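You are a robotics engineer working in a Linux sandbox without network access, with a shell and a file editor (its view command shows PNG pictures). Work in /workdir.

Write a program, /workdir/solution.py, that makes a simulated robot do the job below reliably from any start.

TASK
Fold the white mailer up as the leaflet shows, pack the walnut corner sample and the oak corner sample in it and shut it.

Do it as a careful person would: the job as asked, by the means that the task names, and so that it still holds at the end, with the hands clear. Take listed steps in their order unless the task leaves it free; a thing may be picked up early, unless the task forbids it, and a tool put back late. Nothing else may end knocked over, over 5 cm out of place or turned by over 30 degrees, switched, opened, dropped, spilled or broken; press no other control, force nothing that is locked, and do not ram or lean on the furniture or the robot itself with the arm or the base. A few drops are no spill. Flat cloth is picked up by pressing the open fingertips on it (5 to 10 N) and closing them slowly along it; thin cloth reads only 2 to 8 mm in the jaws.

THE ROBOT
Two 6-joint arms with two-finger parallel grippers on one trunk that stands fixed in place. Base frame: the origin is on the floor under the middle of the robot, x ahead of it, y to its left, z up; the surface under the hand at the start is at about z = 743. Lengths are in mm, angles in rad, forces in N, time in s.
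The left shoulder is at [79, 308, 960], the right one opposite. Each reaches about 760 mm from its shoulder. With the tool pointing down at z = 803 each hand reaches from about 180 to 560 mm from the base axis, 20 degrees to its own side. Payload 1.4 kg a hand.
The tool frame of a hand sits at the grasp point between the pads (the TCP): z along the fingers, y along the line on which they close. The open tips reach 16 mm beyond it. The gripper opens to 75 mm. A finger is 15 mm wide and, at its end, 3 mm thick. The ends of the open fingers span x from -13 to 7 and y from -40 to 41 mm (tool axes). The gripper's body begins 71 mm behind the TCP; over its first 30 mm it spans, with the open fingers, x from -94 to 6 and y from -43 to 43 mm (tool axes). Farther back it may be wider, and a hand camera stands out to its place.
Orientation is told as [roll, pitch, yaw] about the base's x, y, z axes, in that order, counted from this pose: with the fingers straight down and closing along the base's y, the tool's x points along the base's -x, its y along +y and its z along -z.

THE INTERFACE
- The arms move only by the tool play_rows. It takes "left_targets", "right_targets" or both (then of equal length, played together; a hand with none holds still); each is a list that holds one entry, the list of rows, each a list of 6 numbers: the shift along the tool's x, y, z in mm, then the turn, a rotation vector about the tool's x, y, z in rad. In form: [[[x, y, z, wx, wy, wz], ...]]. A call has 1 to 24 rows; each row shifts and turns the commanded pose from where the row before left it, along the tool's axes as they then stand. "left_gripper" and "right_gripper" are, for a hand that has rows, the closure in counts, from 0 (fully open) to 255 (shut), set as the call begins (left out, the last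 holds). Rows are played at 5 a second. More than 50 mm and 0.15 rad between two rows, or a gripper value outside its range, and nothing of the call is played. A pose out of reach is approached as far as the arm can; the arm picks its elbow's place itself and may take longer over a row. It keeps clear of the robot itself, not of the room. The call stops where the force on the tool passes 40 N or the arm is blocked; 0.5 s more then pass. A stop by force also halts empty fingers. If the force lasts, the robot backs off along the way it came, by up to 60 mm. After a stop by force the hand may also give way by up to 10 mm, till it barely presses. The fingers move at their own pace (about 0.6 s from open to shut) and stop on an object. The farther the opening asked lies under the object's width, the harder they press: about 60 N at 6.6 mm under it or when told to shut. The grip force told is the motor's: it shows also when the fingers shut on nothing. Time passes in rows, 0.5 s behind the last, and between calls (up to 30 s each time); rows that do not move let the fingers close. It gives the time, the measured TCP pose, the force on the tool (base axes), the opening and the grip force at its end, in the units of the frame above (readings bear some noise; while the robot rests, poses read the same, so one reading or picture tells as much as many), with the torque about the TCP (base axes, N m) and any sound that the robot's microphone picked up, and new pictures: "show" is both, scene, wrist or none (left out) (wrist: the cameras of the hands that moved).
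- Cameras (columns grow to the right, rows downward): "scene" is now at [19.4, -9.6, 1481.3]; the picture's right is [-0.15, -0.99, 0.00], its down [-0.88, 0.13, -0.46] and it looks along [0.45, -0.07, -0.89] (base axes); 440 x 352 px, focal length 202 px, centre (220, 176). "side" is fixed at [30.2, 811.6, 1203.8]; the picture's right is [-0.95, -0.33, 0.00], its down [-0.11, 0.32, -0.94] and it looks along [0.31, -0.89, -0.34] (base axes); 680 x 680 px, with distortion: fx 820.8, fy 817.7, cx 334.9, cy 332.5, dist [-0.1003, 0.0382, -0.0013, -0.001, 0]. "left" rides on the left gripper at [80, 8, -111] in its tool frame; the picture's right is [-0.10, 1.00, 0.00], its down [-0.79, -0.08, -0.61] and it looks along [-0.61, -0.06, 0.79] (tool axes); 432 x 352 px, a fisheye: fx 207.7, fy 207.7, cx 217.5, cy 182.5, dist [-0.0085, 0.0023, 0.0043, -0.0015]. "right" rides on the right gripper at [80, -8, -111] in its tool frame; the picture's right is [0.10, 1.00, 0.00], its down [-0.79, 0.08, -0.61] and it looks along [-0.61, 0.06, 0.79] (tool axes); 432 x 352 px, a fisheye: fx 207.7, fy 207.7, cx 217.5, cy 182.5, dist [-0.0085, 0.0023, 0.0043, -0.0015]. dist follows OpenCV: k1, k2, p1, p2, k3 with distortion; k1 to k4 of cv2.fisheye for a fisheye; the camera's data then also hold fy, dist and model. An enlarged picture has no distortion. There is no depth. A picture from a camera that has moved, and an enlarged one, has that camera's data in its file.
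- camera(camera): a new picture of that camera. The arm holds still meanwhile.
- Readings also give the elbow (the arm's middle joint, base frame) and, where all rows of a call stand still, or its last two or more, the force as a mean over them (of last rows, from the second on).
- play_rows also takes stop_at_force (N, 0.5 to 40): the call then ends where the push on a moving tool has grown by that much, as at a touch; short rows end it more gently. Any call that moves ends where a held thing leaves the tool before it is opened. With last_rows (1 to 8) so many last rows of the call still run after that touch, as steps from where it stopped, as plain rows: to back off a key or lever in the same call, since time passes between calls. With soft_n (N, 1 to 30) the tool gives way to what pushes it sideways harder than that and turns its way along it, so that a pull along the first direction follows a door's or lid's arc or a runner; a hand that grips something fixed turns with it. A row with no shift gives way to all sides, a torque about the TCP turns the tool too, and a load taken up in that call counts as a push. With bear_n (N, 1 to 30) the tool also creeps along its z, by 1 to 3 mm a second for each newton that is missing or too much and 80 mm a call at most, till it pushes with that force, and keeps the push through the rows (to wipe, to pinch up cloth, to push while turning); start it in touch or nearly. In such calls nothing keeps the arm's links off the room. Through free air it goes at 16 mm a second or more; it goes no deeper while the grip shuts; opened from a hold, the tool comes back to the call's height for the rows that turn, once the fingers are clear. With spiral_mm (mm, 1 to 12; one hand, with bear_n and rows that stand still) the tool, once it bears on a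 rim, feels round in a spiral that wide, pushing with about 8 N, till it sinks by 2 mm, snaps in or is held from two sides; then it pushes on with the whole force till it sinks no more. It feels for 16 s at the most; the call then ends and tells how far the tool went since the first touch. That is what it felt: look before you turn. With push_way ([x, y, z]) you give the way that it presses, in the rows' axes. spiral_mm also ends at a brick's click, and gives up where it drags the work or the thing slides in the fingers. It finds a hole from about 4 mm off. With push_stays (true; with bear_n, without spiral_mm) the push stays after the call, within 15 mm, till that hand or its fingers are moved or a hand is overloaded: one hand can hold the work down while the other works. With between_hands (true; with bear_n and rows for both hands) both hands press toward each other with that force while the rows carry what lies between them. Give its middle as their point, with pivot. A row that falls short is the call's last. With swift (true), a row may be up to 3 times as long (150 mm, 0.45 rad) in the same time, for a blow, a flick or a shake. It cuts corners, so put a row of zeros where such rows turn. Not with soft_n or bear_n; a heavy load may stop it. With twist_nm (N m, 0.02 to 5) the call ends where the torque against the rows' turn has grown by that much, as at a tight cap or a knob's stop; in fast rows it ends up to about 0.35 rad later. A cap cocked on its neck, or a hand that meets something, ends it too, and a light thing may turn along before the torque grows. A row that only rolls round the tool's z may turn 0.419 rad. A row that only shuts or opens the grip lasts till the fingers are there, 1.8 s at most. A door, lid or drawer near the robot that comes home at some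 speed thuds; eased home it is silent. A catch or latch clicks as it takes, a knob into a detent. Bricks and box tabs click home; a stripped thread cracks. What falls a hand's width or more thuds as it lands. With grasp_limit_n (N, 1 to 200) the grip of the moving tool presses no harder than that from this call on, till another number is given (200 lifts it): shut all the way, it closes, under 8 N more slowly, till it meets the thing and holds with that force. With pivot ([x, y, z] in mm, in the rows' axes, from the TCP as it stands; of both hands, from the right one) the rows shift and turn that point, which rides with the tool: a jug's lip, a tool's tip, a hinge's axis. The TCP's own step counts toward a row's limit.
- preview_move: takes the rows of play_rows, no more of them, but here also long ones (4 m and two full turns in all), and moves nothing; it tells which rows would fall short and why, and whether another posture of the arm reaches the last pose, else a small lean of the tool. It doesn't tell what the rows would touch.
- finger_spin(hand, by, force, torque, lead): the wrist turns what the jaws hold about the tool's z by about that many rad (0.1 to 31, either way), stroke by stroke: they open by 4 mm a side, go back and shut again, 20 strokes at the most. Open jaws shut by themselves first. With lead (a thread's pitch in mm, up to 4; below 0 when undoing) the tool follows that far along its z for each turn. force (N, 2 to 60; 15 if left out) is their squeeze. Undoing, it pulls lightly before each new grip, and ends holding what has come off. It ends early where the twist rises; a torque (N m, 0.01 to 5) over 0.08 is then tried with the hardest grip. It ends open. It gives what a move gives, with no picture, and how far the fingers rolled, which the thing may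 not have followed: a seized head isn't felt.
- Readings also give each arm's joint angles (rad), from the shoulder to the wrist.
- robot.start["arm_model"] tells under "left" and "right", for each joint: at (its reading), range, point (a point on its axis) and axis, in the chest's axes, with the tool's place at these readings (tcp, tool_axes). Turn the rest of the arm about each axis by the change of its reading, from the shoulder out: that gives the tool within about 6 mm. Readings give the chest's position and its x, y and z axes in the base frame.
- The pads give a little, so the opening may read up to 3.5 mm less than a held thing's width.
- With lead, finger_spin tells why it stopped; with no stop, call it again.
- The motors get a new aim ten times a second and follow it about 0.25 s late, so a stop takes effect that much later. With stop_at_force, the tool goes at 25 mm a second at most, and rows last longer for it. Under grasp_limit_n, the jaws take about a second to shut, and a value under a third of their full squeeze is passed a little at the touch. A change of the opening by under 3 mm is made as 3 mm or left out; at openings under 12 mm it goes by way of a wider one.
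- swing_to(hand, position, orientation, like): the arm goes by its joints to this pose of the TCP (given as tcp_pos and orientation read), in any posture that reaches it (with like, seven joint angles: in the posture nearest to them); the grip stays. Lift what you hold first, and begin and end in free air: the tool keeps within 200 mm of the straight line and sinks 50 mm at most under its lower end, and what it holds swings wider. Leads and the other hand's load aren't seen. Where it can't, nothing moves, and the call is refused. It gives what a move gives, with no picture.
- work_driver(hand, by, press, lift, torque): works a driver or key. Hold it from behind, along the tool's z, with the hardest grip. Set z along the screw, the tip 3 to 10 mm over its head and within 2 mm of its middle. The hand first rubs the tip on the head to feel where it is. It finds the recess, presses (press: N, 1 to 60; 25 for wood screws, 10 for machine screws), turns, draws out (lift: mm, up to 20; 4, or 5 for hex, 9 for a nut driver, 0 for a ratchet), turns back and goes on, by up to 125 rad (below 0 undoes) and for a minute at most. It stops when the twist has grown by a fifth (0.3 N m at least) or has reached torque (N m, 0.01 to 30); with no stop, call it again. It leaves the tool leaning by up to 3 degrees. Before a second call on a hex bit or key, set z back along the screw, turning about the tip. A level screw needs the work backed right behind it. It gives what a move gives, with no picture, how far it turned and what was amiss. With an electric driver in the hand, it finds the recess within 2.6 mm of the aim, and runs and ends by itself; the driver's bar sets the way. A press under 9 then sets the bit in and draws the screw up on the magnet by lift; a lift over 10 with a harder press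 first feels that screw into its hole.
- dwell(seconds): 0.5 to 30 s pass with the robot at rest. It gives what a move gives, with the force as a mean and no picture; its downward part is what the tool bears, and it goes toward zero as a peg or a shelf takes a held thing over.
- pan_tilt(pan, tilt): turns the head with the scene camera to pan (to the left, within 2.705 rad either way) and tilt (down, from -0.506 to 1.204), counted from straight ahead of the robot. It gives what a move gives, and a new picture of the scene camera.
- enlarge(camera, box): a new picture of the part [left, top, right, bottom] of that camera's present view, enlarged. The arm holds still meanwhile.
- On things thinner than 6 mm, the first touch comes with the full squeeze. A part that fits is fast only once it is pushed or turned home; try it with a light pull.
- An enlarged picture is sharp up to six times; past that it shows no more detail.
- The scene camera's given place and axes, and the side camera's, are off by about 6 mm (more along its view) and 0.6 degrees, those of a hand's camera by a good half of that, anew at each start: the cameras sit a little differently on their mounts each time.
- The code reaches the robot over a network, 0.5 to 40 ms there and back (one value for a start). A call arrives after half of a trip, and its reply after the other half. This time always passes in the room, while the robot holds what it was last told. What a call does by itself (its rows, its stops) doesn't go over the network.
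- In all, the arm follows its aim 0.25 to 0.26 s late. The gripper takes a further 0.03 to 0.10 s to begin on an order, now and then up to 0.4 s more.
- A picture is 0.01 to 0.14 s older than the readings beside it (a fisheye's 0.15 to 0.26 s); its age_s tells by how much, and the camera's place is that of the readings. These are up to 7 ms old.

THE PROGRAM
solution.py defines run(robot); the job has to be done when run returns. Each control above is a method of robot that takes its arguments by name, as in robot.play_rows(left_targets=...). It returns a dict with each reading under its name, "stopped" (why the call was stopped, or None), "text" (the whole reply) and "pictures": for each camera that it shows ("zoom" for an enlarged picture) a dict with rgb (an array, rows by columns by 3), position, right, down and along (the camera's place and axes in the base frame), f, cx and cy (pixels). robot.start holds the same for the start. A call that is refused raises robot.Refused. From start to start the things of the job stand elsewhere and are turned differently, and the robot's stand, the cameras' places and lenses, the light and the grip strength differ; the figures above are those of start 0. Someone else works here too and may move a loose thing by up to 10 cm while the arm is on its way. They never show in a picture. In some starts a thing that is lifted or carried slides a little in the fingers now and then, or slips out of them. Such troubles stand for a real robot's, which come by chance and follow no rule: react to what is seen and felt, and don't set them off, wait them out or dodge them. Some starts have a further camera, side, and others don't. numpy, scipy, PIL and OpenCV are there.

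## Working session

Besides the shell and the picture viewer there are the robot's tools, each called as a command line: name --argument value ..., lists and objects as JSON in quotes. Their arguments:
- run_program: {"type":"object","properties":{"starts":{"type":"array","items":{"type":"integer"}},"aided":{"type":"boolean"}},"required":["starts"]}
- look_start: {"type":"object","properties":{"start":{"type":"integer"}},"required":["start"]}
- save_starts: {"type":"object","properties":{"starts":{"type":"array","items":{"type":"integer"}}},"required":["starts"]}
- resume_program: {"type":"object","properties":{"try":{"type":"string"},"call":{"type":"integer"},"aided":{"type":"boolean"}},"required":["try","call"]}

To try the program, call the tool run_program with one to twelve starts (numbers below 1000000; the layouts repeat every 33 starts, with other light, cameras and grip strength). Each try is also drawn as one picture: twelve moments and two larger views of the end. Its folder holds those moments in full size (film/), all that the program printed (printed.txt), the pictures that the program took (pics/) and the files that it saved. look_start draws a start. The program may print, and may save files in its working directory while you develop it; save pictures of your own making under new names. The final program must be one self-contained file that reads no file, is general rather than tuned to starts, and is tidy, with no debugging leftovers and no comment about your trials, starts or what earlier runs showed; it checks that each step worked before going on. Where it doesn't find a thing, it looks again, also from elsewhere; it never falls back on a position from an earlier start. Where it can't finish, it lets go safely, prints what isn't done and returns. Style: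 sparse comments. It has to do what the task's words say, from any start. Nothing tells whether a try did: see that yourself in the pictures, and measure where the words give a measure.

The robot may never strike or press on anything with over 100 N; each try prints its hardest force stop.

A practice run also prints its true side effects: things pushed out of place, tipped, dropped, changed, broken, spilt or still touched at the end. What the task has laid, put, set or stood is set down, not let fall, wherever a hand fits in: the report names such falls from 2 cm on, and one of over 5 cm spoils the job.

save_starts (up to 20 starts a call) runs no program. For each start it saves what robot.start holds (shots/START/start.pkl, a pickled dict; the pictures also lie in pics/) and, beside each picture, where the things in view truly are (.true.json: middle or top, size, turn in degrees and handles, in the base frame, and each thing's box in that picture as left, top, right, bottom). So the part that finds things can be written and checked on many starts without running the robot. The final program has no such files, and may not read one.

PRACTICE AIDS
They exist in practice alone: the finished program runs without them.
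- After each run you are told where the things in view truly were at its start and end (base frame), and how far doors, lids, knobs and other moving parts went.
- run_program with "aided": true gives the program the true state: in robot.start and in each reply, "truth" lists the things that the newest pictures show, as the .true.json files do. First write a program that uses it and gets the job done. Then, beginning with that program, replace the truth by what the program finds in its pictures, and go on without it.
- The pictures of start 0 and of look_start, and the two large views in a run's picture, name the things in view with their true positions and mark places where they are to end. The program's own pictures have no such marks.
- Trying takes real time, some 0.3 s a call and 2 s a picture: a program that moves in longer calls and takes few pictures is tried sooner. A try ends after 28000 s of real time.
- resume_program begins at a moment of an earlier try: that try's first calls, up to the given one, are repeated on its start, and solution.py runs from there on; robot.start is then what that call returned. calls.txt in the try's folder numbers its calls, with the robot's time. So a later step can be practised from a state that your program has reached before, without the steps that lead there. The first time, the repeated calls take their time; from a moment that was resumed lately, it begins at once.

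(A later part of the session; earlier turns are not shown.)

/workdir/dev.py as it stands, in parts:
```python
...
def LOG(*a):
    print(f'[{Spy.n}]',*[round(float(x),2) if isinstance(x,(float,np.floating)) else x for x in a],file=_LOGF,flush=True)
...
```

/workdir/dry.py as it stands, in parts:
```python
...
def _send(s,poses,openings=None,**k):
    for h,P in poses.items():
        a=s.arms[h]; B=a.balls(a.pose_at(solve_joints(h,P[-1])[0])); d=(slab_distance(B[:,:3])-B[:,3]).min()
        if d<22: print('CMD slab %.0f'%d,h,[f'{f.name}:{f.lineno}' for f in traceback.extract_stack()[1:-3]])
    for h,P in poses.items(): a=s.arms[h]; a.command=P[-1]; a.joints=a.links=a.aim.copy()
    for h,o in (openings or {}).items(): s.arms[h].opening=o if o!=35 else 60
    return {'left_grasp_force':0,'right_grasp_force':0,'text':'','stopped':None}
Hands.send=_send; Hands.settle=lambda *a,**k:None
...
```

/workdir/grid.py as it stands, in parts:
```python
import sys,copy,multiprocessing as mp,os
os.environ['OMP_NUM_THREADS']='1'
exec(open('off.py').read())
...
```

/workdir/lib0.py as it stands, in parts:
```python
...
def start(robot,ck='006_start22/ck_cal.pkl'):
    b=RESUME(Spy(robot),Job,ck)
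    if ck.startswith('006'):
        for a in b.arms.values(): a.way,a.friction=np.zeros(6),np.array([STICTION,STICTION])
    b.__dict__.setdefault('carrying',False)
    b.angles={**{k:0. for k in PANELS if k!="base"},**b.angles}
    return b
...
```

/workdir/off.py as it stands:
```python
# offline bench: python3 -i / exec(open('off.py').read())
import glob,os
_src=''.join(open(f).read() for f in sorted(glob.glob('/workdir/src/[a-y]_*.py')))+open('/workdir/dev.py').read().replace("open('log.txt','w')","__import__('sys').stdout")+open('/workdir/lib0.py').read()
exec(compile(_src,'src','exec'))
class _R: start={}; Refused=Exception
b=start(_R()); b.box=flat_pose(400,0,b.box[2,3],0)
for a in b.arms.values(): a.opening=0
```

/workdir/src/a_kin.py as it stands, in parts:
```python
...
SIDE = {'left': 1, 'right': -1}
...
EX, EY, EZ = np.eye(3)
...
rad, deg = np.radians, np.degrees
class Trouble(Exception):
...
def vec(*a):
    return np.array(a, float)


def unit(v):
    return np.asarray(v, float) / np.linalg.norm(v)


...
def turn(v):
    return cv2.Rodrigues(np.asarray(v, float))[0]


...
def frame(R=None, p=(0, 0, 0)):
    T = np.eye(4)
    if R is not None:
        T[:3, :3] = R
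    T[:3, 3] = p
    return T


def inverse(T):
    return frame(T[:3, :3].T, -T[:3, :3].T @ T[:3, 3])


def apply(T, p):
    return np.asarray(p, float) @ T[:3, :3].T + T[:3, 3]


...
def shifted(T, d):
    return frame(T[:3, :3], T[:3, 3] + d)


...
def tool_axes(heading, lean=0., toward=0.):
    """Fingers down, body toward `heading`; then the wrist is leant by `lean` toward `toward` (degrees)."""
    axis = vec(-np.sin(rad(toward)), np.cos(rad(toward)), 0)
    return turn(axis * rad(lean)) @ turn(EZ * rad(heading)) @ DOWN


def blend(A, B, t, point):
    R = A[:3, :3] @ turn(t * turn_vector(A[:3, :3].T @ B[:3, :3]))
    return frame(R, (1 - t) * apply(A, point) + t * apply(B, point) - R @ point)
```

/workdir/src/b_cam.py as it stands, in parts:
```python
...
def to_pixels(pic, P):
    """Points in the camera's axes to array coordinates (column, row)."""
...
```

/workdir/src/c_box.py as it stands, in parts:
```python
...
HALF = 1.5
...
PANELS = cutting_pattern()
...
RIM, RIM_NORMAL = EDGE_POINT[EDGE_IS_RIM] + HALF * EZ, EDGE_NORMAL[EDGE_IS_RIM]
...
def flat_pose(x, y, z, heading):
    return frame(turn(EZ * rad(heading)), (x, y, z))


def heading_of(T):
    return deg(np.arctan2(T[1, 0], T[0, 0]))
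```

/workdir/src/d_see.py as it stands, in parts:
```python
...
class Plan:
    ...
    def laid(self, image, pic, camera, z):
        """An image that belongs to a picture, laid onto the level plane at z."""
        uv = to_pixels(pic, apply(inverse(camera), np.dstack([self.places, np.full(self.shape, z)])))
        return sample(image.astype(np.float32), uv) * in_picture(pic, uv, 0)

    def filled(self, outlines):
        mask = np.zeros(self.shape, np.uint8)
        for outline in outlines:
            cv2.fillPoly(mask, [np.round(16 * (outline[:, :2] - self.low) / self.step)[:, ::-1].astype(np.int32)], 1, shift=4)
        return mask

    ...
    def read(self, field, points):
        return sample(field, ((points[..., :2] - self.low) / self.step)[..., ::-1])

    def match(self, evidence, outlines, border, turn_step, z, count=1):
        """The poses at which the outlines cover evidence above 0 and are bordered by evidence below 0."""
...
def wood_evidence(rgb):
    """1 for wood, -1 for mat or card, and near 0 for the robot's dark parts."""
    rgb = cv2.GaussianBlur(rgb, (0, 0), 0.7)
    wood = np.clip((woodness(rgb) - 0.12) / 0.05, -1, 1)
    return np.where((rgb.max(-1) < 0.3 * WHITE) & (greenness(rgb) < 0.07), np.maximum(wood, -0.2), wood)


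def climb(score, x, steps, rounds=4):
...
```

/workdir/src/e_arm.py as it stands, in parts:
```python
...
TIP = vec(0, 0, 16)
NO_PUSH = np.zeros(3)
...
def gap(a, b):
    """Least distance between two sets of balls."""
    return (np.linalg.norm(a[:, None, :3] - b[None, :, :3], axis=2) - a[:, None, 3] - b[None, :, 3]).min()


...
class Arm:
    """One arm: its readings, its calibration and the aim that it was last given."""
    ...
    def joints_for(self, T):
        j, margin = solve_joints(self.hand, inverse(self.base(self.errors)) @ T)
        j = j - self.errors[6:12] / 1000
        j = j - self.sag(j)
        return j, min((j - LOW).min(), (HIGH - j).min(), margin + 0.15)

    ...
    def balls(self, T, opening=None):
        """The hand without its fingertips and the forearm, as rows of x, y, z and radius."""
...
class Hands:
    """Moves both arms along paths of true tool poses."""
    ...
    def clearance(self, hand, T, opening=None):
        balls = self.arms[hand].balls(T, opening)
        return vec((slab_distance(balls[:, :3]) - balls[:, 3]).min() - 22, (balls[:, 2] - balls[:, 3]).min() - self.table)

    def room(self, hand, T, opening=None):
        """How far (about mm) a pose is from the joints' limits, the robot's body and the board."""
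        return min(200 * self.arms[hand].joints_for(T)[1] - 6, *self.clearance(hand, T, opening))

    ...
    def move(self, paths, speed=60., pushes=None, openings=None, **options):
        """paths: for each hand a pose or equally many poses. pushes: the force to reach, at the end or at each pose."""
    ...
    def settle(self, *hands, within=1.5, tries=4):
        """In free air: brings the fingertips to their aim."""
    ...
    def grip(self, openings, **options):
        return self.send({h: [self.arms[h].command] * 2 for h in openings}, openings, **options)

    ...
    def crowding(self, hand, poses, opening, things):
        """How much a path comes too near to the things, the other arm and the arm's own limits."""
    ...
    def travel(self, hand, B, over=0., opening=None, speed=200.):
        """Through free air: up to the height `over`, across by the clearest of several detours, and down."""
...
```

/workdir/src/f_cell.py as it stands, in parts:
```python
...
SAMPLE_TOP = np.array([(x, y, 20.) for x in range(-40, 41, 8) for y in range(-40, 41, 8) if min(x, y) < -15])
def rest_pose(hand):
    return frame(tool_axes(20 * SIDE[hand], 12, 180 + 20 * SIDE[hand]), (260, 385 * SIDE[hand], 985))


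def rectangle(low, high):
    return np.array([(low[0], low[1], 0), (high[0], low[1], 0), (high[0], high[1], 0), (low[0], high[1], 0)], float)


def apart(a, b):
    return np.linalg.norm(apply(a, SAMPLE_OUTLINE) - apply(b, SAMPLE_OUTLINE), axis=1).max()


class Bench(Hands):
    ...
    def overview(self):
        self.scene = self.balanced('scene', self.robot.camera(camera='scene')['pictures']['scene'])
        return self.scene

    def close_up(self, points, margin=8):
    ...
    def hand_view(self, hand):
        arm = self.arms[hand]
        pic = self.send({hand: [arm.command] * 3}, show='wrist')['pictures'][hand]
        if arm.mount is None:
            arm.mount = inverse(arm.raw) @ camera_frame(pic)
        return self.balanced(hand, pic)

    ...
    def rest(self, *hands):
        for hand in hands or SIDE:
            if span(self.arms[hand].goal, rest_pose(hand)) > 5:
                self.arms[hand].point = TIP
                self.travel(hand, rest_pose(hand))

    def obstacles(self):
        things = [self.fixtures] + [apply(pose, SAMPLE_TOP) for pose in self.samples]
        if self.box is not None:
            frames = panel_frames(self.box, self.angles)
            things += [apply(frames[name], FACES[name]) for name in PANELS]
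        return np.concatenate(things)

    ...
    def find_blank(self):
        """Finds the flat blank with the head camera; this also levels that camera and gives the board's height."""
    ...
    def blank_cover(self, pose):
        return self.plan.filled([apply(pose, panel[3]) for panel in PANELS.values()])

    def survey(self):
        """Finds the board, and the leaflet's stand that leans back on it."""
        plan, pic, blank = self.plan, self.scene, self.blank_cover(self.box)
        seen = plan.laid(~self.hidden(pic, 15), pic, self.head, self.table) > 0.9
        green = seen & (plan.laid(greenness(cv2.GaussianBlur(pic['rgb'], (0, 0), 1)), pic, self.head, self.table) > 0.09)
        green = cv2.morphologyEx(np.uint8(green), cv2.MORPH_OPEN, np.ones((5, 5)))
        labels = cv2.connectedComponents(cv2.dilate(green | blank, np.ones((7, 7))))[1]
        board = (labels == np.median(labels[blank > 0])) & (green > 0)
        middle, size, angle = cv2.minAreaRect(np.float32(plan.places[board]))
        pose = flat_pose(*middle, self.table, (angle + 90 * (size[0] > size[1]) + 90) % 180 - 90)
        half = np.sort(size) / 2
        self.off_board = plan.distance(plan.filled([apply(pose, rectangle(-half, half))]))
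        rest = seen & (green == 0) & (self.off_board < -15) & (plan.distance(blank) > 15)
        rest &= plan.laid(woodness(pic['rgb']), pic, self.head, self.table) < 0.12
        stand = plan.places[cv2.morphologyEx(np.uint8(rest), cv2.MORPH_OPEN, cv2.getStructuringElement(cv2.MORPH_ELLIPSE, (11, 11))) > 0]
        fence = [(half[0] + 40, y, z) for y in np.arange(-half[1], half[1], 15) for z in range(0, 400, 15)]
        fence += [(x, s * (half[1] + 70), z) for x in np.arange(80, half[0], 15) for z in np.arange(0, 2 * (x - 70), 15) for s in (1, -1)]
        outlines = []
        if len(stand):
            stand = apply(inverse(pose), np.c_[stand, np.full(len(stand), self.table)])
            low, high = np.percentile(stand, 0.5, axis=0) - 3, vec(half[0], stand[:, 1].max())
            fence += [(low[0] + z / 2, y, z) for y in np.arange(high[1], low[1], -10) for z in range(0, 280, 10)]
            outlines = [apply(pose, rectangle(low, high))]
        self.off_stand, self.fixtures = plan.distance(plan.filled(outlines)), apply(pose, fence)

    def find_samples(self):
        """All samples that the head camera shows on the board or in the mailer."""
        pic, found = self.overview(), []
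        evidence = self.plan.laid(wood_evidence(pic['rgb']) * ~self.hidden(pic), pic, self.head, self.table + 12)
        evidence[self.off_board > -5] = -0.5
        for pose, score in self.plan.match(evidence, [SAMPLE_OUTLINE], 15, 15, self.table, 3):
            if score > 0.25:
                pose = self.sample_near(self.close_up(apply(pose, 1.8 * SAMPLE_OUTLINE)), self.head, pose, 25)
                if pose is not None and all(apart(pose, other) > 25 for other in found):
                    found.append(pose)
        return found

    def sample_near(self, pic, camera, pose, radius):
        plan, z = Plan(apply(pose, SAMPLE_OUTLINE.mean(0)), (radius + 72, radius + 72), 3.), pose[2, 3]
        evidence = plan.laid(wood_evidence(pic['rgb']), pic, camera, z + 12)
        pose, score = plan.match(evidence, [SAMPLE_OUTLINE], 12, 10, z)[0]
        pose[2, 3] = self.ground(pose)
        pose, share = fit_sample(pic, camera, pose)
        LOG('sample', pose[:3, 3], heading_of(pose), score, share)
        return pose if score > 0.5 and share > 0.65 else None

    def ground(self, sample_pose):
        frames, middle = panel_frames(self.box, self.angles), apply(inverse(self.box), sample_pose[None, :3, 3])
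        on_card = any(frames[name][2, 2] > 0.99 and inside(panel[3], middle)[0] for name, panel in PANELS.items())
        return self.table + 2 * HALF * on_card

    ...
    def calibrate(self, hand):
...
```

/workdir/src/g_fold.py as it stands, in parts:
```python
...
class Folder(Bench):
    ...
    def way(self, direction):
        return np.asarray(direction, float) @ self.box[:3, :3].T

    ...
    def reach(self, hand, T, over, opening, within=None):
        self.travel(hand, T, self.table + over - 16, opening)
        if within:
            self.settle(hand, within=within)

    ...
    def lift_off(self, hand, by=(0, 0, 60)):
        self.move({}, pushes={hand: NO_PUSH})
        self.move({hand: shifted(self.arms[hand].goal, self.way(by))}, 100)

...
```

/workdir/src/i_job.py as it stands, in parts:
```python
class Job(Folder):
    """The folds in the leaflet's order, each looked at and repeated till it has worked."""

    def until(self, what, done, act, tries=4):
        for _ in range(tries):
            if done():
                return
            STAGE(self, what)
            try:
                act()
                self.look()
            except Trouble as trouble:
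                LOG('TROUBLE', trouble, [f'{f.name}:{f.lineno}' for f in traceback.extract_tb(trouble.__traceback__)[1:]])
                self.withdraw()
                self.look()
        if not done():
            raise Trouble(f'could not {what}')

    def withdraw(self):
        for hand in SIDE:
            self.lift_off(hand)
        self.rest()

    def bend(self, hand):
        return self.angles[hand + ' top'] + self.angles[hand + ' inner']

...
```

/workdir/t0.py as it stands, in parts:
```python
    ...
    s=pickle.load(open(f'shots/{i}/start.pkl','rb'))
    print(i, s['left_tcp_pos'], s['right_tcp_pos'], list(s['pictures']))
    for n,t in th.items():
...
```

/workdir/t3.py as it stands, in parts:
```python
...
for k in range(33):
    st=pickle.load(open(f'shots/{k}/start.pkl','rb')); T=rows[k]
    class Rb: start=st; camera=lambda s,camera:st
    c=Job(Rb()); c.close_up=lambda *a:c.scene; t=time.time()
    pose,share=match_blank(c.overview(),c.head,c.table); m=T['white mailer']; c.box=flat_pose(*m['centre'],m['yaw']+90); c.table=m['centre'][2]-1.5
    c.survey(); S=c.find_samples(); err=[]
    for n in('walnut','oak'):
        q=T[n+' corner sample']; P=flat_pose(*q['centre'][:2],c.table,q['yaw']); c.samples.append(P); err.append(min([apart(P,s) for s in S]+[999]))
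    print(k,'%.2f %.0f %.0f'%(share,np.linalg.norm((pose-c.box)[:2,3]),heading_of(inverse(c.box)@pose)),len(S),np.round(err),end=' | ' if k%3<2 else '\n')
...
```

View /workdir/m.png

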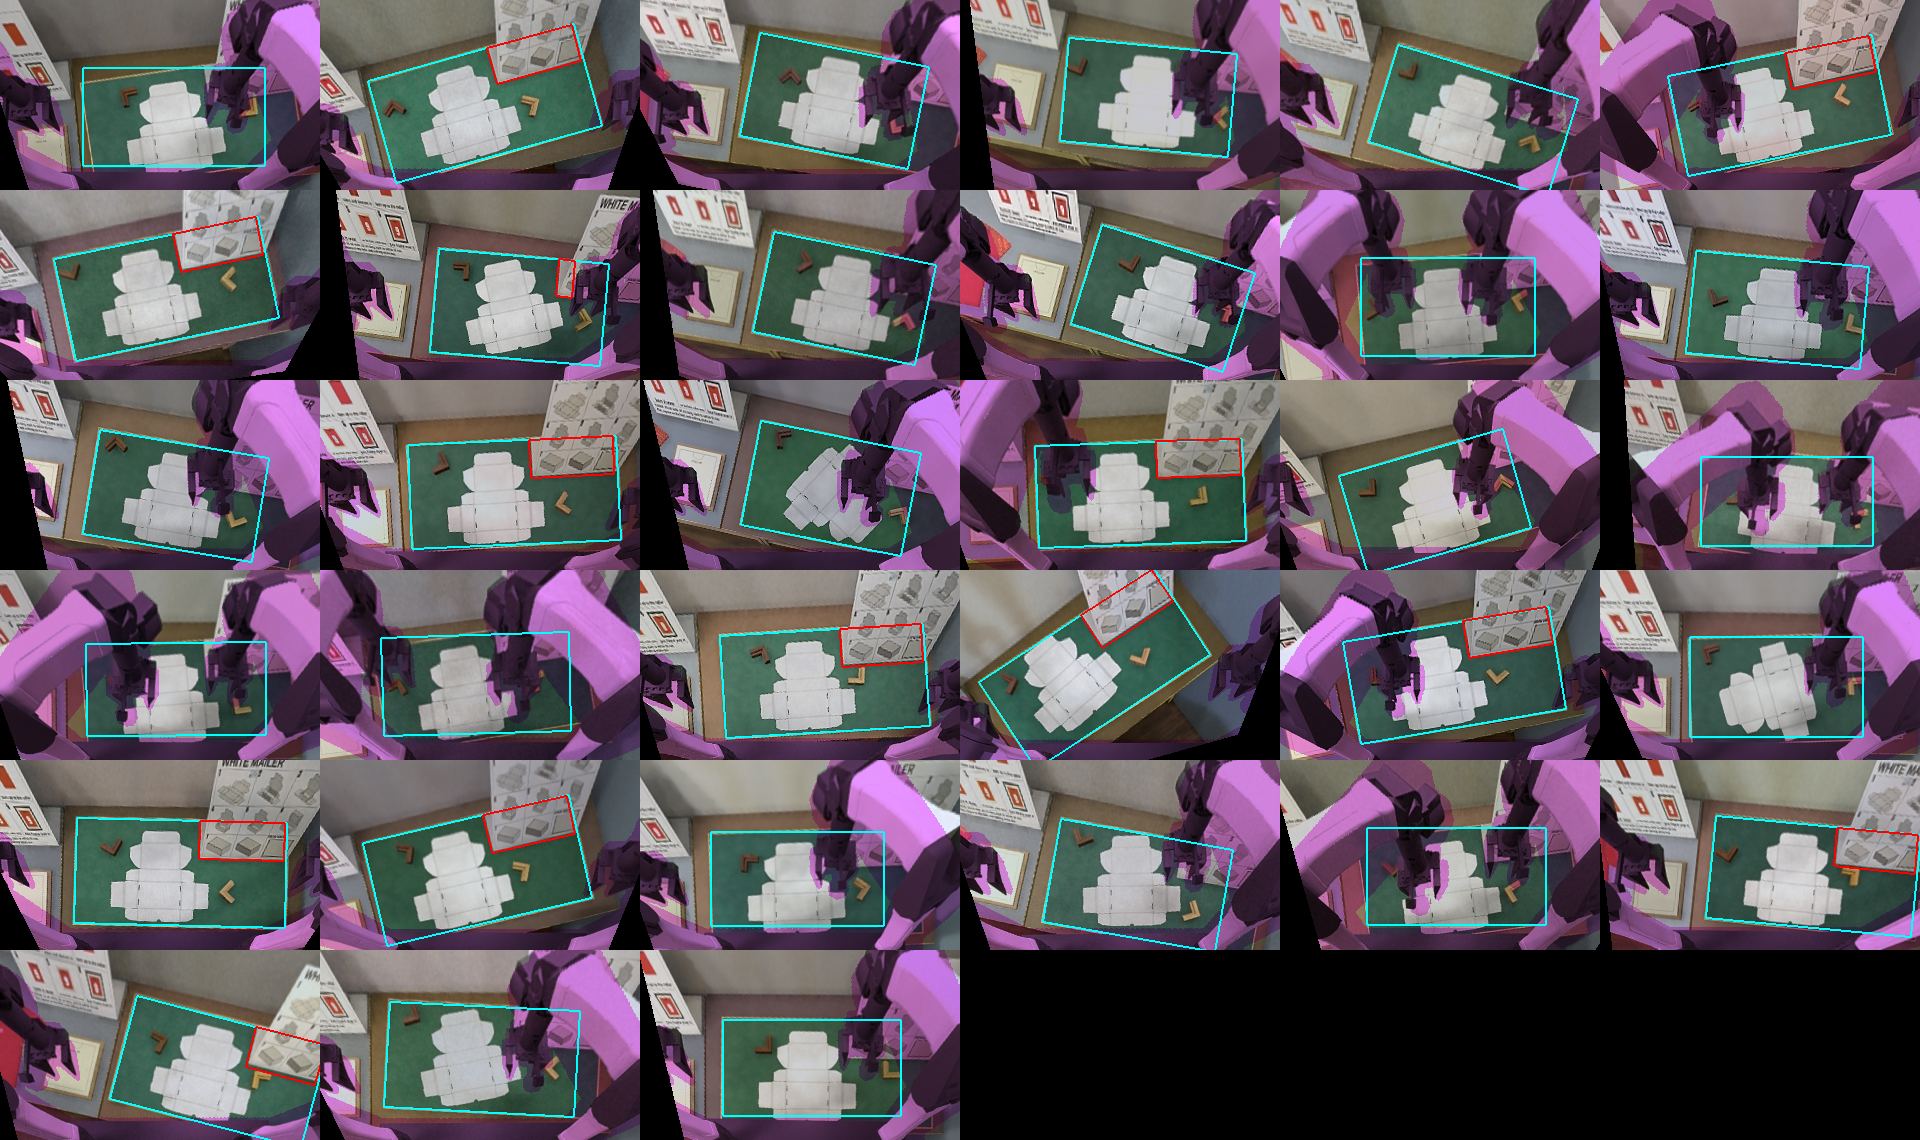

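```bash
cd /workdir && python3 - <<'E'
import pickle
print([(k,[round(v) for v in pickle.load(open(f'shots/{k}/start.pkl','rb'))['right_tcp_pos']]) for k in (1,5,6,13,15,20,21,22,24,25,29,30)])
p='src/f_cell.py'; s=open(p).read()
a=s.index("        middle, size, angle = cv2.minAreaRect"); b=s.index("        self.off_board = plan")
s=s[:a]+'''        rim = plan.places[board & (plan.distance(board) > -6) & (plan.distance(~seen | blank) > 15)]
        turns = [turn(EZ * rad(a))[:2, :2] for a in range(-45, 45)]
        R = max(turns, key=lambda R: sum(np.sum(np.bincount(np.int32(v / 7 + 300)) ** 2) for v in (rim @ R).T))
        places = plan.places[board] @ R
        half = np.ptp(places, axis=0) / 2
        pose = flat_pose(*R @ (places.min(0) + half), self.table, heading_of(R))
'''+s[b:]
s=s.replace('''            low, high = np.percentile(stand, 0.5, axis=0) - 3, vec(half[0], stand[:, 1].max())
''','''            ends = np.r_[stand[:, 1], np.sign(stand[:, 1].mean()) * half[1]]
            low, high = (np.percentile(stand[:, 0], 0.5) - 3, ends.min()), (half[0], ends.max())
''')
a=s.index("    def find_samples"); b=s.index("    def sample_near")
s=s[:a]+'''    def find_samples(self):
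        """Finds both samples with the head camera, and with the hands' cameras where the arms hide them."""
        found = []
        for hand, shift in ((None, 0), ('right', 0), ('left', 0), ('right', 100), ('left', 100), (None, 0)):
            if shift:
                self.travel(hand, shifted(rest_pose(hand), (shift, -shift * SIDE[hand], -30)))
            pic = self.hand_view(hand) if hand else self.overview()
            camera = self.arms[hand].camera if hand else self.head
            evidence = self.plan.laid(wood_evidence(pic['rgb']), pic, camera, self.table + 12)
            evidence[self.off_board > 0] = -0.5
            for pose, score in self.plan.match(evidence, [SAMPLE_OUTLINE], 15, 15, self.table, 3):
                if score > 0.35 and len(found) < 2 and all(apart(pose, other) > 40 for other in found):
                    pose = self.sample_near(pic if hand else self.close_up(apply(pose, 1.8 * SAMPLE_OUTLINE)), camera, pose, 20)
                    if pose is not None and all(apart(pose, other) > 40 for other in found):
                        found.append(pose)
            self.samples = found
            if len(found) == 2:
                return
        raise Trouble('a sample was not found')

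'''+s[b:]
open(p,'w').write(s)
E
cat > src/h_carry.py <<'E'
# Around the mailer: where the hands pass low over the board, and where they need room above it.
LOW_ZONES = (rectangle((-115, -380), (110, 380)), rectangle((150, 0), (280, 305)))
HIGH_ZONE = rectangle((-130, -430), (120, 430))
FAR_LEFT = vec(270, 400, 0)
MIDDLE = vec(70, 0, 0)
CORNERS = np.concatenate([panel[3] for panel in PANELS.values()])


def shoulder_distance(hand, place):
    return np.linalg.norm(place[..., :2] - (60, 300 * SIDE[hand]), axis=-1)


def grasp(heading, lean, along=9., skew=0.):
    """A tool pose in a sample's frame, with the jaws across one of its two legs."""
    R = tool_axes(heading + skew, lean, heading + skew + 180)
    place = vec(along, -27.5, 0) if heading % 180 == 0 else vec(-27.5, along, 0)
    return frame(R, place + 6 * np.sin(rad(lean)) * EZ - R @ TIP)


def slot(heading):
    """A sample's place in the tray; the one that is turned half round from it completes a frame."""
    return flat_pose(2, 19.5 if heading % 360 >= 180 else -19.5, HALF, heading)


class Carrier(Folder):
    """Carries the samples and slides the flat blank."""

    def ease(self, hand, T, things=None):
        """How well the hand can stand at T and come down to it."""
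        ease = min(25, *(200 * self.arms[hand].joints_for(shifted(T, z * EZ))[1] - 6 for z in (0, 50)))
        if things is None or ease < 0:
            return ease
        return min(ease, 10 + self.clearance(hand, T, 60).min()) - np.sqrt(self.crowding(hand, [shifted(T, 4 * EZ)], 60, things))

    def grasps(self, index):
        """The ways to take a sample: ease, hand, the grasp to close with and the grasp that results."""
        pose, ways = self.samples.pop(index), []
        things = cKDTree(self.obstacles())
        self.samples.insert(index, pose)
        for hand, heading, lean, along, skew in itertools.product(SIDE, range(0, 360, 90), (5, 30, 45), (9, 27), (0, 20, -20)):
            ease = self.ease(hand, pose @ grasp(heading, lean, along, skew), things)
            if ease > -12:
                ways.append((ease - lean / 10 - along / 3 - abs(skew) / 2, hand, grasp(heading, lean, along, skew), grasp(heading, lean, along)))
        return sorted(ways, key=lambda way: -way[0])

    def pick(self, hand, index, G):
        """Returns False if the sample no longer lies where it was seen."""
        arm, expected = self.arms[hand], self.samples[index]
        arm.point = TIP
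        self.reach(hand, shifted(expected @ G, 50 * EZ), 110, 62, 4)
        pose = self.sample_near(self.hand_view(hand), arm.camera, expected, 30)
        if pose is None or apart(pose, expected) > 25:
            return False
        del self.samples[index]
        self.move({hand: [shifted(pose @ G, 28 * EZ), shifted(pose @ G, 2 * EZ)]}, 50)
        self.move({}, pushes={hand: -4 * EZ})
        self.grip({hand: 0}, grasp_limit_n=200)
        LOG('picked', arm.opening, apply(inverse(pose) @ arm.pose, TIP), apart(pose, expected))
        self.check_hold(hand)
        self.carrying = True
        self.move({}, pushes={hand: NO_PUSH})
        return True

    def check_hold(self, hand):
        if not 11 < self.arms[hand].opening < 28:
            raise Trouble('the sample is not in the jaws')

    def set_down(self, hand, T):
        self.settle(hand, within=2)
        self.check_hold(hand)
        self.move({hand: T}, 30)
        self.move({}, pushes={hand: -5 * EZ})
        self.carrying = False
        self.grip({hand: 38})
        self.move({hand: shifted(T, 35 * EZ)}, 40, {hand: NO_PUSH})

    def shift_sample(self, index, spots):
        """Lays a sample on the first of the spots that a hand can bring it to; False if there is none."""
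        ways = self.grasps(index)[:8]
        pose = self.samples.pop(index)
        things, options = cKDTree(self.obstacles()), []
        self.samples.insert(index, pose)
        for first, hand, closing, held in ways:
            near = [spot for spot in spots if 200 < shoulder_distance(hand, spot) < 540]
            for rank, spot in enumerate(near[:40:8]):
                for heading in range(0, 360, 30):
                    goal = flat_pose(*spot[:2], self.ground(frame(None, vec(*spot[:2], 0))), heading)
                    second = self.ease(hand, goal @ held, things)
                    if second > 0:
                        turning = abs(heading_of(inverse(pose) @ goal))
                        options.append((first + second - 2 * rank - turning / 30, hand, closing, held, goal))
        if not options:
            return False
        _, hand, closing, held, goal = max(options, key=lambda option: option[0])
        LOG('shift', hand, pose[:2, 3], goal[:2, 3], _)
        if self.pick(hand, index, closing):
            self.travel(hand, shifted(goal @ held, 10 * EZ), self.table + (100 if self.angles['front'] > 20 else 42), speed=150)
            self.set_down(hand, goal @ held)
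            self.samples.insert(index, goal)
        self.lift_off(hand)
        self.rest(hand)
        return True

    def free_spots(self, index, kept_clear):
        """Places on the board outside the mask, the nearest to the sample first."""
        plan, other = self.plan, self.samples[1 - index]
        free = (plan.distance(kept_clear) > 62) & (self.off_board < -60) & (self.off_stand > 80)
        spots = plan.places[free & (np.linalg.norm(plan.places - other[:2, 3], axis=2) > 135)][::5]
        return spots[np.argsort(np.linalg.norm(spots - self.samples[index][:2, 3], axis=1))]

    def in_the_way(self, kept_clear):
        distance = self.plan.distance(kept_clear)
        return [i for i, pose in enumerate(self.samples) if self.plan.read(distance, apply(pose, SAMPLE_OUTLINE)).min() < 0]

    def park(self, kept_clear):
        index = min(self.in_the_way(kept_clear), key=lambda i: self.samples[i][1, 3])
        between_hands = [vec(400, 0) + 0.4 * (self.box[:2, 3] - (400, 0))]
        if not (self.shift_sample(index, self.free_spots(index, kept_clear)) or self.shift_sample(index, between_hands)):
            raise Trouble('a sample is out of reach')

    def in_tray(self, pose):
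        corners = apply(inverse(self.box) @ pose, SAMPLE_OUTLINE)
        return corners[:, 0].min() > -55 and corners[:, 0].max() < 68 and np.abs(corners[:, 1]).max() < 90

    def pack(self):
        """Lays one sample into the tray, or first turns it so that it can be taken the right way."""
        outside = [i for i in (0, 1) if not self.in_tray(self.samples[i])]

        def best_hand(index, heading):
            return max((self.ease(hand, self.samples[index] @ grasp(-heading, 30)), hand) for hand in SIDE)

        def merit(index, heading):
            if len(outside) == 2:
                return min(best_hand(index, heading)[0], 8) + 0.1 * max(-20, best_hand(1 - index, heading + 180)[0])
            other = apply(inverse(self.box) @ self.samples[1 - index], SAMPLE_TOP)
            return min(20, cKDTree(other).query(apply(slot(heading), SAMPLE_TOP))[0].min())

        index, heading = max(itertools.product(outside, range(0, 360, 90)), key=lambda choice: merit(*choice))
        (ease, hand), G = best_hand(index, heading), grasp(-heading, 30)
        LOG('pack', index, heading, hand, ease)
        if self.pick(hand, index, G):
            T = self.box @ slot(heading) @ G
            inward = self.way((-8, -0.9 * slot(heading)[1, 3], 0))
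            self.travel(hand, shifted(T, inward + 88 * EZ), self.table + 100, speed=150)
            self.settle(hand, within=3)
            self.check_hold(hand)
            self.move({hand: [shifted(T, inward + 45 * EZ), shifted(T, 30 * EZ)]}, 50)
            self.set_down(hand, T)
            self.samples.insert(index, self.box @ slot(heading))
            self.move({hand: [shifted(T, inward + 50 * EZ), shifted(T, inward + 90 * EZ)]}, 80)
        self.rest(hand)

    def awkwardness(self, pose):
        """How ill a place of the blank suits the arms, the board and what stands on it."""
        (x, y), plan = pose[:2, 3], self.plan
        heading = heading_of(pose) - 3 - 0.05 * y
        borne = apply(pose, [(-75, 110, 0), (-75, -110, 0), (-25, 250, 0), (-25, -250, 0), (-110, 55, 0)])
        overhang = np.maximum(0, plan.read(self.off_board, borne)).max()
        crowded = max(0, 18 - plan.read(self.off_stand, apply(pose, RIM)).min(), -self.off_stand[plan.filled([apply(pose, HIGH_ZONE)]) > 0].min())
        beyond = max(0, 45 - np.linalg.norm(self.fixtures - apply(pose, FAR_LEFT), axis=1).min())
        return ((x - 388) / 25) ** 2 + (y / 70) ** 2 + (heading / 3.5) ** 2 + (overhang / 6) ** 2 + (crowded / 5) ** 2 + (beyond / 25) ** 2

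    def work_place(self):
        def pose(x):
            return flat_pose(x[0], x[1], self.box[2, 3], x[2])
        steps = np.array([(20., 0, 0), (0, 40, 2), (0, 0, 3)])
        return min((pose(climb(lambda x: -self.awkwardness(pose(x)), (380, y, 3), steps)) for y in (-60, 30, 120)), key=self.awkwardness)

    def route(self, goal):
        """Poses of the blank on its way to the goal, clear of the stand."""
        routes = []
        for aside in itertools.product((0, -30, -60), (0, 40, 80, 120)):
            pivot = apply(goal, MIDDLE) + vec(*aside, 0)
            turning = [shifted(T, pivot - apply(T, MIDDLE)) for T in (self.box, goal)]
            for stations in ([self.box, goal], [self.box, *turning, goal]):
                poses = [blend(A, B, t, MIDDLE) for A, B in zip(stations, stations[1:]) for t in
                         np.linspace(0, 1, 2 + int(np.abs(apply(A, CORNERS) - apply(B, CORNERS)).max() / 15))[1:]]
                near = max(0, 12 - min(self.plan.read(self.off_stand, apply(T, RIM)).min() for T in poses))
                routes.append((len(poses) + 5 * near, [self.box] + poses))
        return min(routes, key=lambda route: route[0])[1]

    def peg(self, hand, pose, corner, off=0.):
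        """The shut fingers in one of the blank's four hollow corners."""
        place = apply(pose, corner * (72, 176, 0))
        heading = deg(np.arctan2(place[1] - 300 * SIDE[hand], place[0] - 60))
        lean = np.interp(shoulder_distance(hand, place), (420, 640), (0, 38))
        roll = np.interp(place[0], (230, 310), (1, 0)) * (np.copysign(90, heading) - heading)
        R = tool_axes(heading + roll, lean, heading + 180)
        size = np.abs((pose[:3, :3].T @ R)[:, :2]) @ (7.5, 2.5)
        return frame(R, apply(pose, corner * (vec(64, 168.5, 0) + size + off) - HALF * EZ) + 6 * np.sin(rad(lean)) * EZ - R @ TIP)

    def slide(self, route):
        """Two fingers in opposite corners take the blank along as far as they reach."""
        clockwise, options = heading_of(inverse(route[0]) @ route[-1]) < 0, []
        for x, y in itertools.product((1, -1), repeat=2):
            corners, count = {'left': vec(x, y, 0), 'right': vec(-x, -y, 0)}, 0
            for pose in route:
                pegs = {hand: self.peg(hand, pose, corners[hand]) for hand in SIDE}
                if (min(self.room(hand, T, 0) for hand, T in pegs.items()) < -12 or
                        gap(*(self.arms[hand].balls(T, 0) for hand, T in pegs.items())) < 35):
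                    break
                count += 1
            options.append((count * (1 + 0.5 * ((x * y < 0) == clockwise)), count, corners))
        _, count, corners = max(options, key=lambda option: option[0])
        LOG('slide', count, len(route), corners['left'])
        if count < 2:
            raise Trouble('the mailer is out of reach')

        def pegs(pose, off=0., up=0.):
            return {hand: shifted(self.peg(hand, pose, corners[hand], off), up * EZ) for hand in SIDE}

        for hand, T in pegs(route[0], 13, 14).items():
            self.arms[hand].point = TIP
            self.reach(hand, T, 70, 0, 2.5)
        self.move(pegs(route[0], 13), 25)
        stations = [pegs(route[0], 13)] + [pegs(pose) for pose in route[:count]] + [pegs(route[count - 1], 8)]
        paths = {hand: [station[hand] for station in stations] for hand in SIDE}
        pushes = {hand: [2.5 * unit(apply(B, TIP) - apply(A, TIP) + 1e-3) - 5 * EZ for A, B in zip(path, path[1:])]
                  for hand, path in paths.items()}
        self.move({}, pushes={hand: pushes[hand][0] for hand in SIDE})
        self.move({hand: path[1:] for hand, path in paths.items()}, 45, pushes)
        LOG('slid', *[apply(self.arms[h].pose, TIP) - apply(self.arms[h].goal, TIP) for h in SIDE])
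        self.box = route[count - 1]
        self.move(pegs(self.box, 8, 50), 80, dict.fromkeys(SIDE, NO_PUSH))
        self.rest()


E
python3 - <<'E'
p='/workdir/src/i_job.py'; s=open(p).read()
s=s.replace("class Job(Folder):","class Job(Carrier):")
s=s.replace("def until(self, what, done, act, tries=4):\n","def until(self, what, done, act, tries=4, look=None):\n")
s=s.replace('''                act()
                self.look()
''','''                act()
''').replace('''                self.withdraw()
                self.look()
''','''                self.withdraw()
            (look or self.look)()
''')
s=s.replace('''    def withdraw(self):
''','''    def withdraw(self):
        self.carrying = False
''')
s=s.replace('''    def bend(self''','''    def tune_arms(self):
        for hand in SIDE:
            if not (self.calibrate(hand) or self.find_blank() or self.calibrate(hand)):
                raise Trouble(f'the {hand} hand\\'s camera does not show the mailer')

    def set_up(self):
        self.rest()
        self.find_blank()
        self.survey()
        self.tune_arms()
        self.find_samples()
        self.arrange()

    def arrange(self):
        goal = self.work_place()
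        LOG('goal', goal[:2, 3], heading_of(goal), self.awkwardness(goal), self.awkwardness(self.box))

        def well_placed():
            return np.sqrt(self.awkwardness(self.box)) < np.sqrt(self.awkwardness(goal)) + 0.8

        in_place = well_placed()
        route = [self.box] if in_place else self.route(goal)
        kept_clear = self.plan.filled([apply(route[-1], zone) for zone in LOW_ZONES])
        kept_clear |= self.plan.distance(np.max([self.blank_cover(pose) for pose in route], 0)) < 15
        self.until('put the samples aside', lambda: not self.in_the_way(kept_clear), lambda: self.park(kept_clear), 8, self.find_samples)
        if not in_place:
            self.until('slide the mailer within reach', well_placed, lambda: self.slide(self.route(goal)), 8, self.find_blank)
            self.tune_arms()

    def look_inside(self):
        self.look()
        self.find_samples()

    def fill(self):
        self.rest()
        self.look_inside()
        self.until('pack the samples', lambda: all(map(self.in_tray, self.samples)), self.pack, 9, self.look_inside)

    def bend(self''')
open(p,'w').write(s)
E
cat > t4.py <<'E'
import os,sys,copy,multiprocessing as mp,io,time
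os.environ['OMP_NUM_THREADS']='1'
exec(open('off.py').read())
from PIL import Image
DRY=True; cv2.setNumThreads(0)
rows=pickle.load(open('lay.pkl','rb'))
def _send(s,poses,openings=None,**k):
    for h,P in poses.items(): a=s.arms[h]; a.command=P[-1]; a.joints=a.links=a.aim.copy()
    for h,o in (openings or {}).items(): s.arms[h].opening=o if o!=35 else 60
    return {'left_grasp_force':0,'right_grasp_force':0,'text':'','stopped':None}
Hands.send=_send; Hands.settle=Job.check_hold=Job.find_samples=Job.find_blank=Job.tune_arms=Job.hand_view=lambda *a,**k:None
Job.sample_near=lambda s,p,c,pose,r:pose; Arm.camera=None
def one(k):
    global LOG
    out=[]; LOG=lambda *a:out.append(' '.join(str(np.round(x).astype(int) if isinstance(x,(np.ndarray,float,np.floating)) else x) for x in a)) if a[0] not in('STAGE','picked','slid') else None
    st=pickle.load(open(f'shots/{k}/start.pkl','rb')); T=rows[k]
    class Rb: start=st; camera=lambda s,camera:st
    c=Job(Rb()); m=T['white mailer']; c.box=flat_pose(*m['centre'],m['yaw']+90); c.table=m['centre'][2]-1.5; b0=c.box
    P=lambda t:flat_pose(*t['centre'][:2],c.table,t['yaw']+90)
    B=P(T['packing work board']) if 'packing work board' in T else c.box@flat_pose(115,-100,-1.5,0) if k!=21 else flat_pose(600,200,c.table,35)
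    # synthetic overview with the arms at rest
    c.rest(); pic=dict(c.overview()); pic.update(right=(0,-1,0),down=(-np.sin(1.05),0,-np.cos(1.05)),along=(np.cos(1.05),0,-np.sin(1.05))); c.scene=pic; im=np.zeros((352,440,3),'f')+(120,90,60); V=inverse(c.head)
    def poly(p,col): cv2.fillPoly(im,[np.int32(16*to_pixels(pic,apply(V,p)))],col,shift=4)
    poly(apply(B,rectangle((-262,-522),(262,522))),(58,88,72)); poly(apply(B,[(72,-95,0),(72,-515,0),(207,-515,265),(207,-95,265)]),(170,170,170))
    for p in PANELS.values(): poly(apply(c.box,p[3]),(200,200,200))
    pic['rgb']=np.float32(im); c.survey()
    c.samples=[flat_pose(*T[n+' corner sample']['centre'][:2],c.table,T[n+' corner sample']['yaw']) for n in('walnut','oak')]; s0=list(c.samples); t=time.time()
    try:
        c.arrange(); s1=list(c.samples)
        c.angles.update({n:90 for n in c.angles if n not in('lid','tuck')}); c.fill()
    except Trouble as e: out.append('FAIL '+str(e)); s1=list(c.samples)
    im=np.full(c.plan.shape+(3,),255,'uint8'); im[c.off_board<0]=(190,230,190); im[c.off_stand<0]=(120,120,255)
    im[c.plan.filled([apply(c.box,z) for z in LOW_ZONES])>0]//=np.uint8([1,1,2]); im[c.blank_cover(c.box)>0]=170; im[np.abs(c.plan.distance(c.blank_cover(b0))+2)<4]=0
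    im[c.plan.filled([apply(s,SAMPLE_OUTLINE) for s in s0])>0]=(255,160,160); im[c.plan.filled([apply(s,SAMPLE_OUTLINE) for s in s1])>0]=(200,0,0)
    im=im[::-1,::-1][35:-25,50:-30].copy(); cv2.putText(im,str(k),(2,14),0,.5,(0,0,0))
    return f'{k} {time.time()-t:.0f}s '+'; '.join(out).replace('left','L').replace('right','R'),im
K=eval(sys.argv[1])
with mp.Pool() as pool: res=pool.map(one,K,1)
for r in res: print(re.sub(r' +',' ',r[0])[:420])
ims=[r[1] for r in res]; ims+=[0*ims[0]]*(-len(ims)%6)
Image.fromarray(np.vstack([np.hstack(ims[i:i+6]) for i in range(0,len(ims),6)])).save('m.png')
E
time python3 t4.py "[0,1,3,9,12,14,16,21,23,25,26,30]"
```

```text
[(1, [290, -412, 993]), (5, [319, -528, 957]), (6, [282, -434, 964]), (13, [235, -498, 967]), (15, [269, -452, 993]), (20, [257, -474, 963]), (21, [315, -354, 964]), (22, [276, -446, 963]), (24, [267, -462, 1004]), (25, [293, -415, 956]), (29, [256, -591, 956]), (30, [166, -533, 1007])]
0 5s goal [382 10] 4 0 16; shift L [552 163] [366 -26] 38; shift R [366 -26] [ 360 -435] 38; slide 7 7 [-1 1 0]; RELAXED L [13 0 -1] ['<lambda>', 'slide', 'reach', 'travel']; pack 0 180 R 25; pack 1 0 R 25
1 5s goal [385 90] 8 2 9; shift R [ 506 -196] [ 515 -340] 46; shift L [482 456] [500 495] 46; slide 4 4 [-1 1 0]; pack 0 180 L 25; pack 1 0 R 25
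3 9s goal [420 0] 3 2 8; shift L [709 222] [418 -49] 34; shift L [418 -49] [418 -49] 30; shift L [418 -49] [418 -49] 30; shift L [418 -49] [418 -49] 30; shift L [418 -49] [418 -49] 30; shift L [418 -49] [418 -49] 30; shift L [418 -49] [418 -49] 30; shift L [418 -49] [418 -49] 30; FAIL could not put the samples aside
9 4s goal [420 5] 3 2 16; shift R [680 -23] [ 285 -480] 28; slide 21 21 [1 1 0]; pack 0 180 R 25; pack 1 0 R 25
12 5s goal [380 -30] -3 2 9; shift R [ 362 -364] [ 365 -475] 46; slide 5 5 [1 1 0]; pack 1 0 R 25; pack 0 180 L -120; RELAXED L [ -5 -17 0] ['pack', 'pick', 'reach', 'travel']
14 8s goal [385 -25] 0 0 1481; shift L [743 106] [444 -40] 18; shift R [444 -40] [444 -40] 30; shift R [444 -40] [444 -40] 30; shift R [444 -40] [444 -40] 30; shift R [444 -40] [444 -40] 30; shift R [444 -40] [444 -40] 30; shift R [444 -40] [444 -40] 30; shift R [444 -40] [444 -40] 30; FAIL could not put the samples aside
16 6s goal [378 35] 6 1 18; shift R [ 510 -295] [ 485 -400] 46; shift L [512 373] [525 425] 46; slide 7 7 [-1 1 0]; pack 0 0 L 25; pack 1 180 R 25
21 8s goal [418 190] 17 10 73; shift R [615 -68] [415 97] 34; shift L [415 97] [415 97] 30; shift L [415 97] [415 97] 30; shift L [415 97] [415 97] 30; shift L [415 97] [415 97] 30; shift L [415 97] [415 97] 30; shift L [415 97] [415 97] 30; shift L [415 97] [415 97] 30; FAIL could not put the samples aside
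23 5s goal [385 -15] 2 0 963; shift L [615 252] [415 -42] 35; shift R [415 -42] [ 310 -465] 38; slide 38 38 [1 1 0]; pack 0 180 R 25; pack 1 0 R -161
25 5s goal [385 100] 8 2 7; shift R [ 475 -172] [ 500 -335] 46; shift L [562 389] [560 500] 45; slide 5 5 [-1 1 0]; pack 0 0 L 25; pack 1 180 R 25
26 4s goal [365 20] 3 1 10; shift R [ 395 -265] [ 395 -425] 46; shift L [522 272] [530 400] 46; slide 5 5 [1 1 0]; pack 0 180 L 25; pack 1 0 R 25
30 9s goal [388 15] 4 0 18; shift R [ 375 -467] [ 350 -495] 46; shift L [568 38] [374 -70] 36; shift R [374 -70] [ 195 -470] 13; slide 21 21 [1 1 0]; pack 0 0 R 25; pack 1 180 R 25
real	0m41.079s
user	1m12.101s
sys	0m0.151s
```

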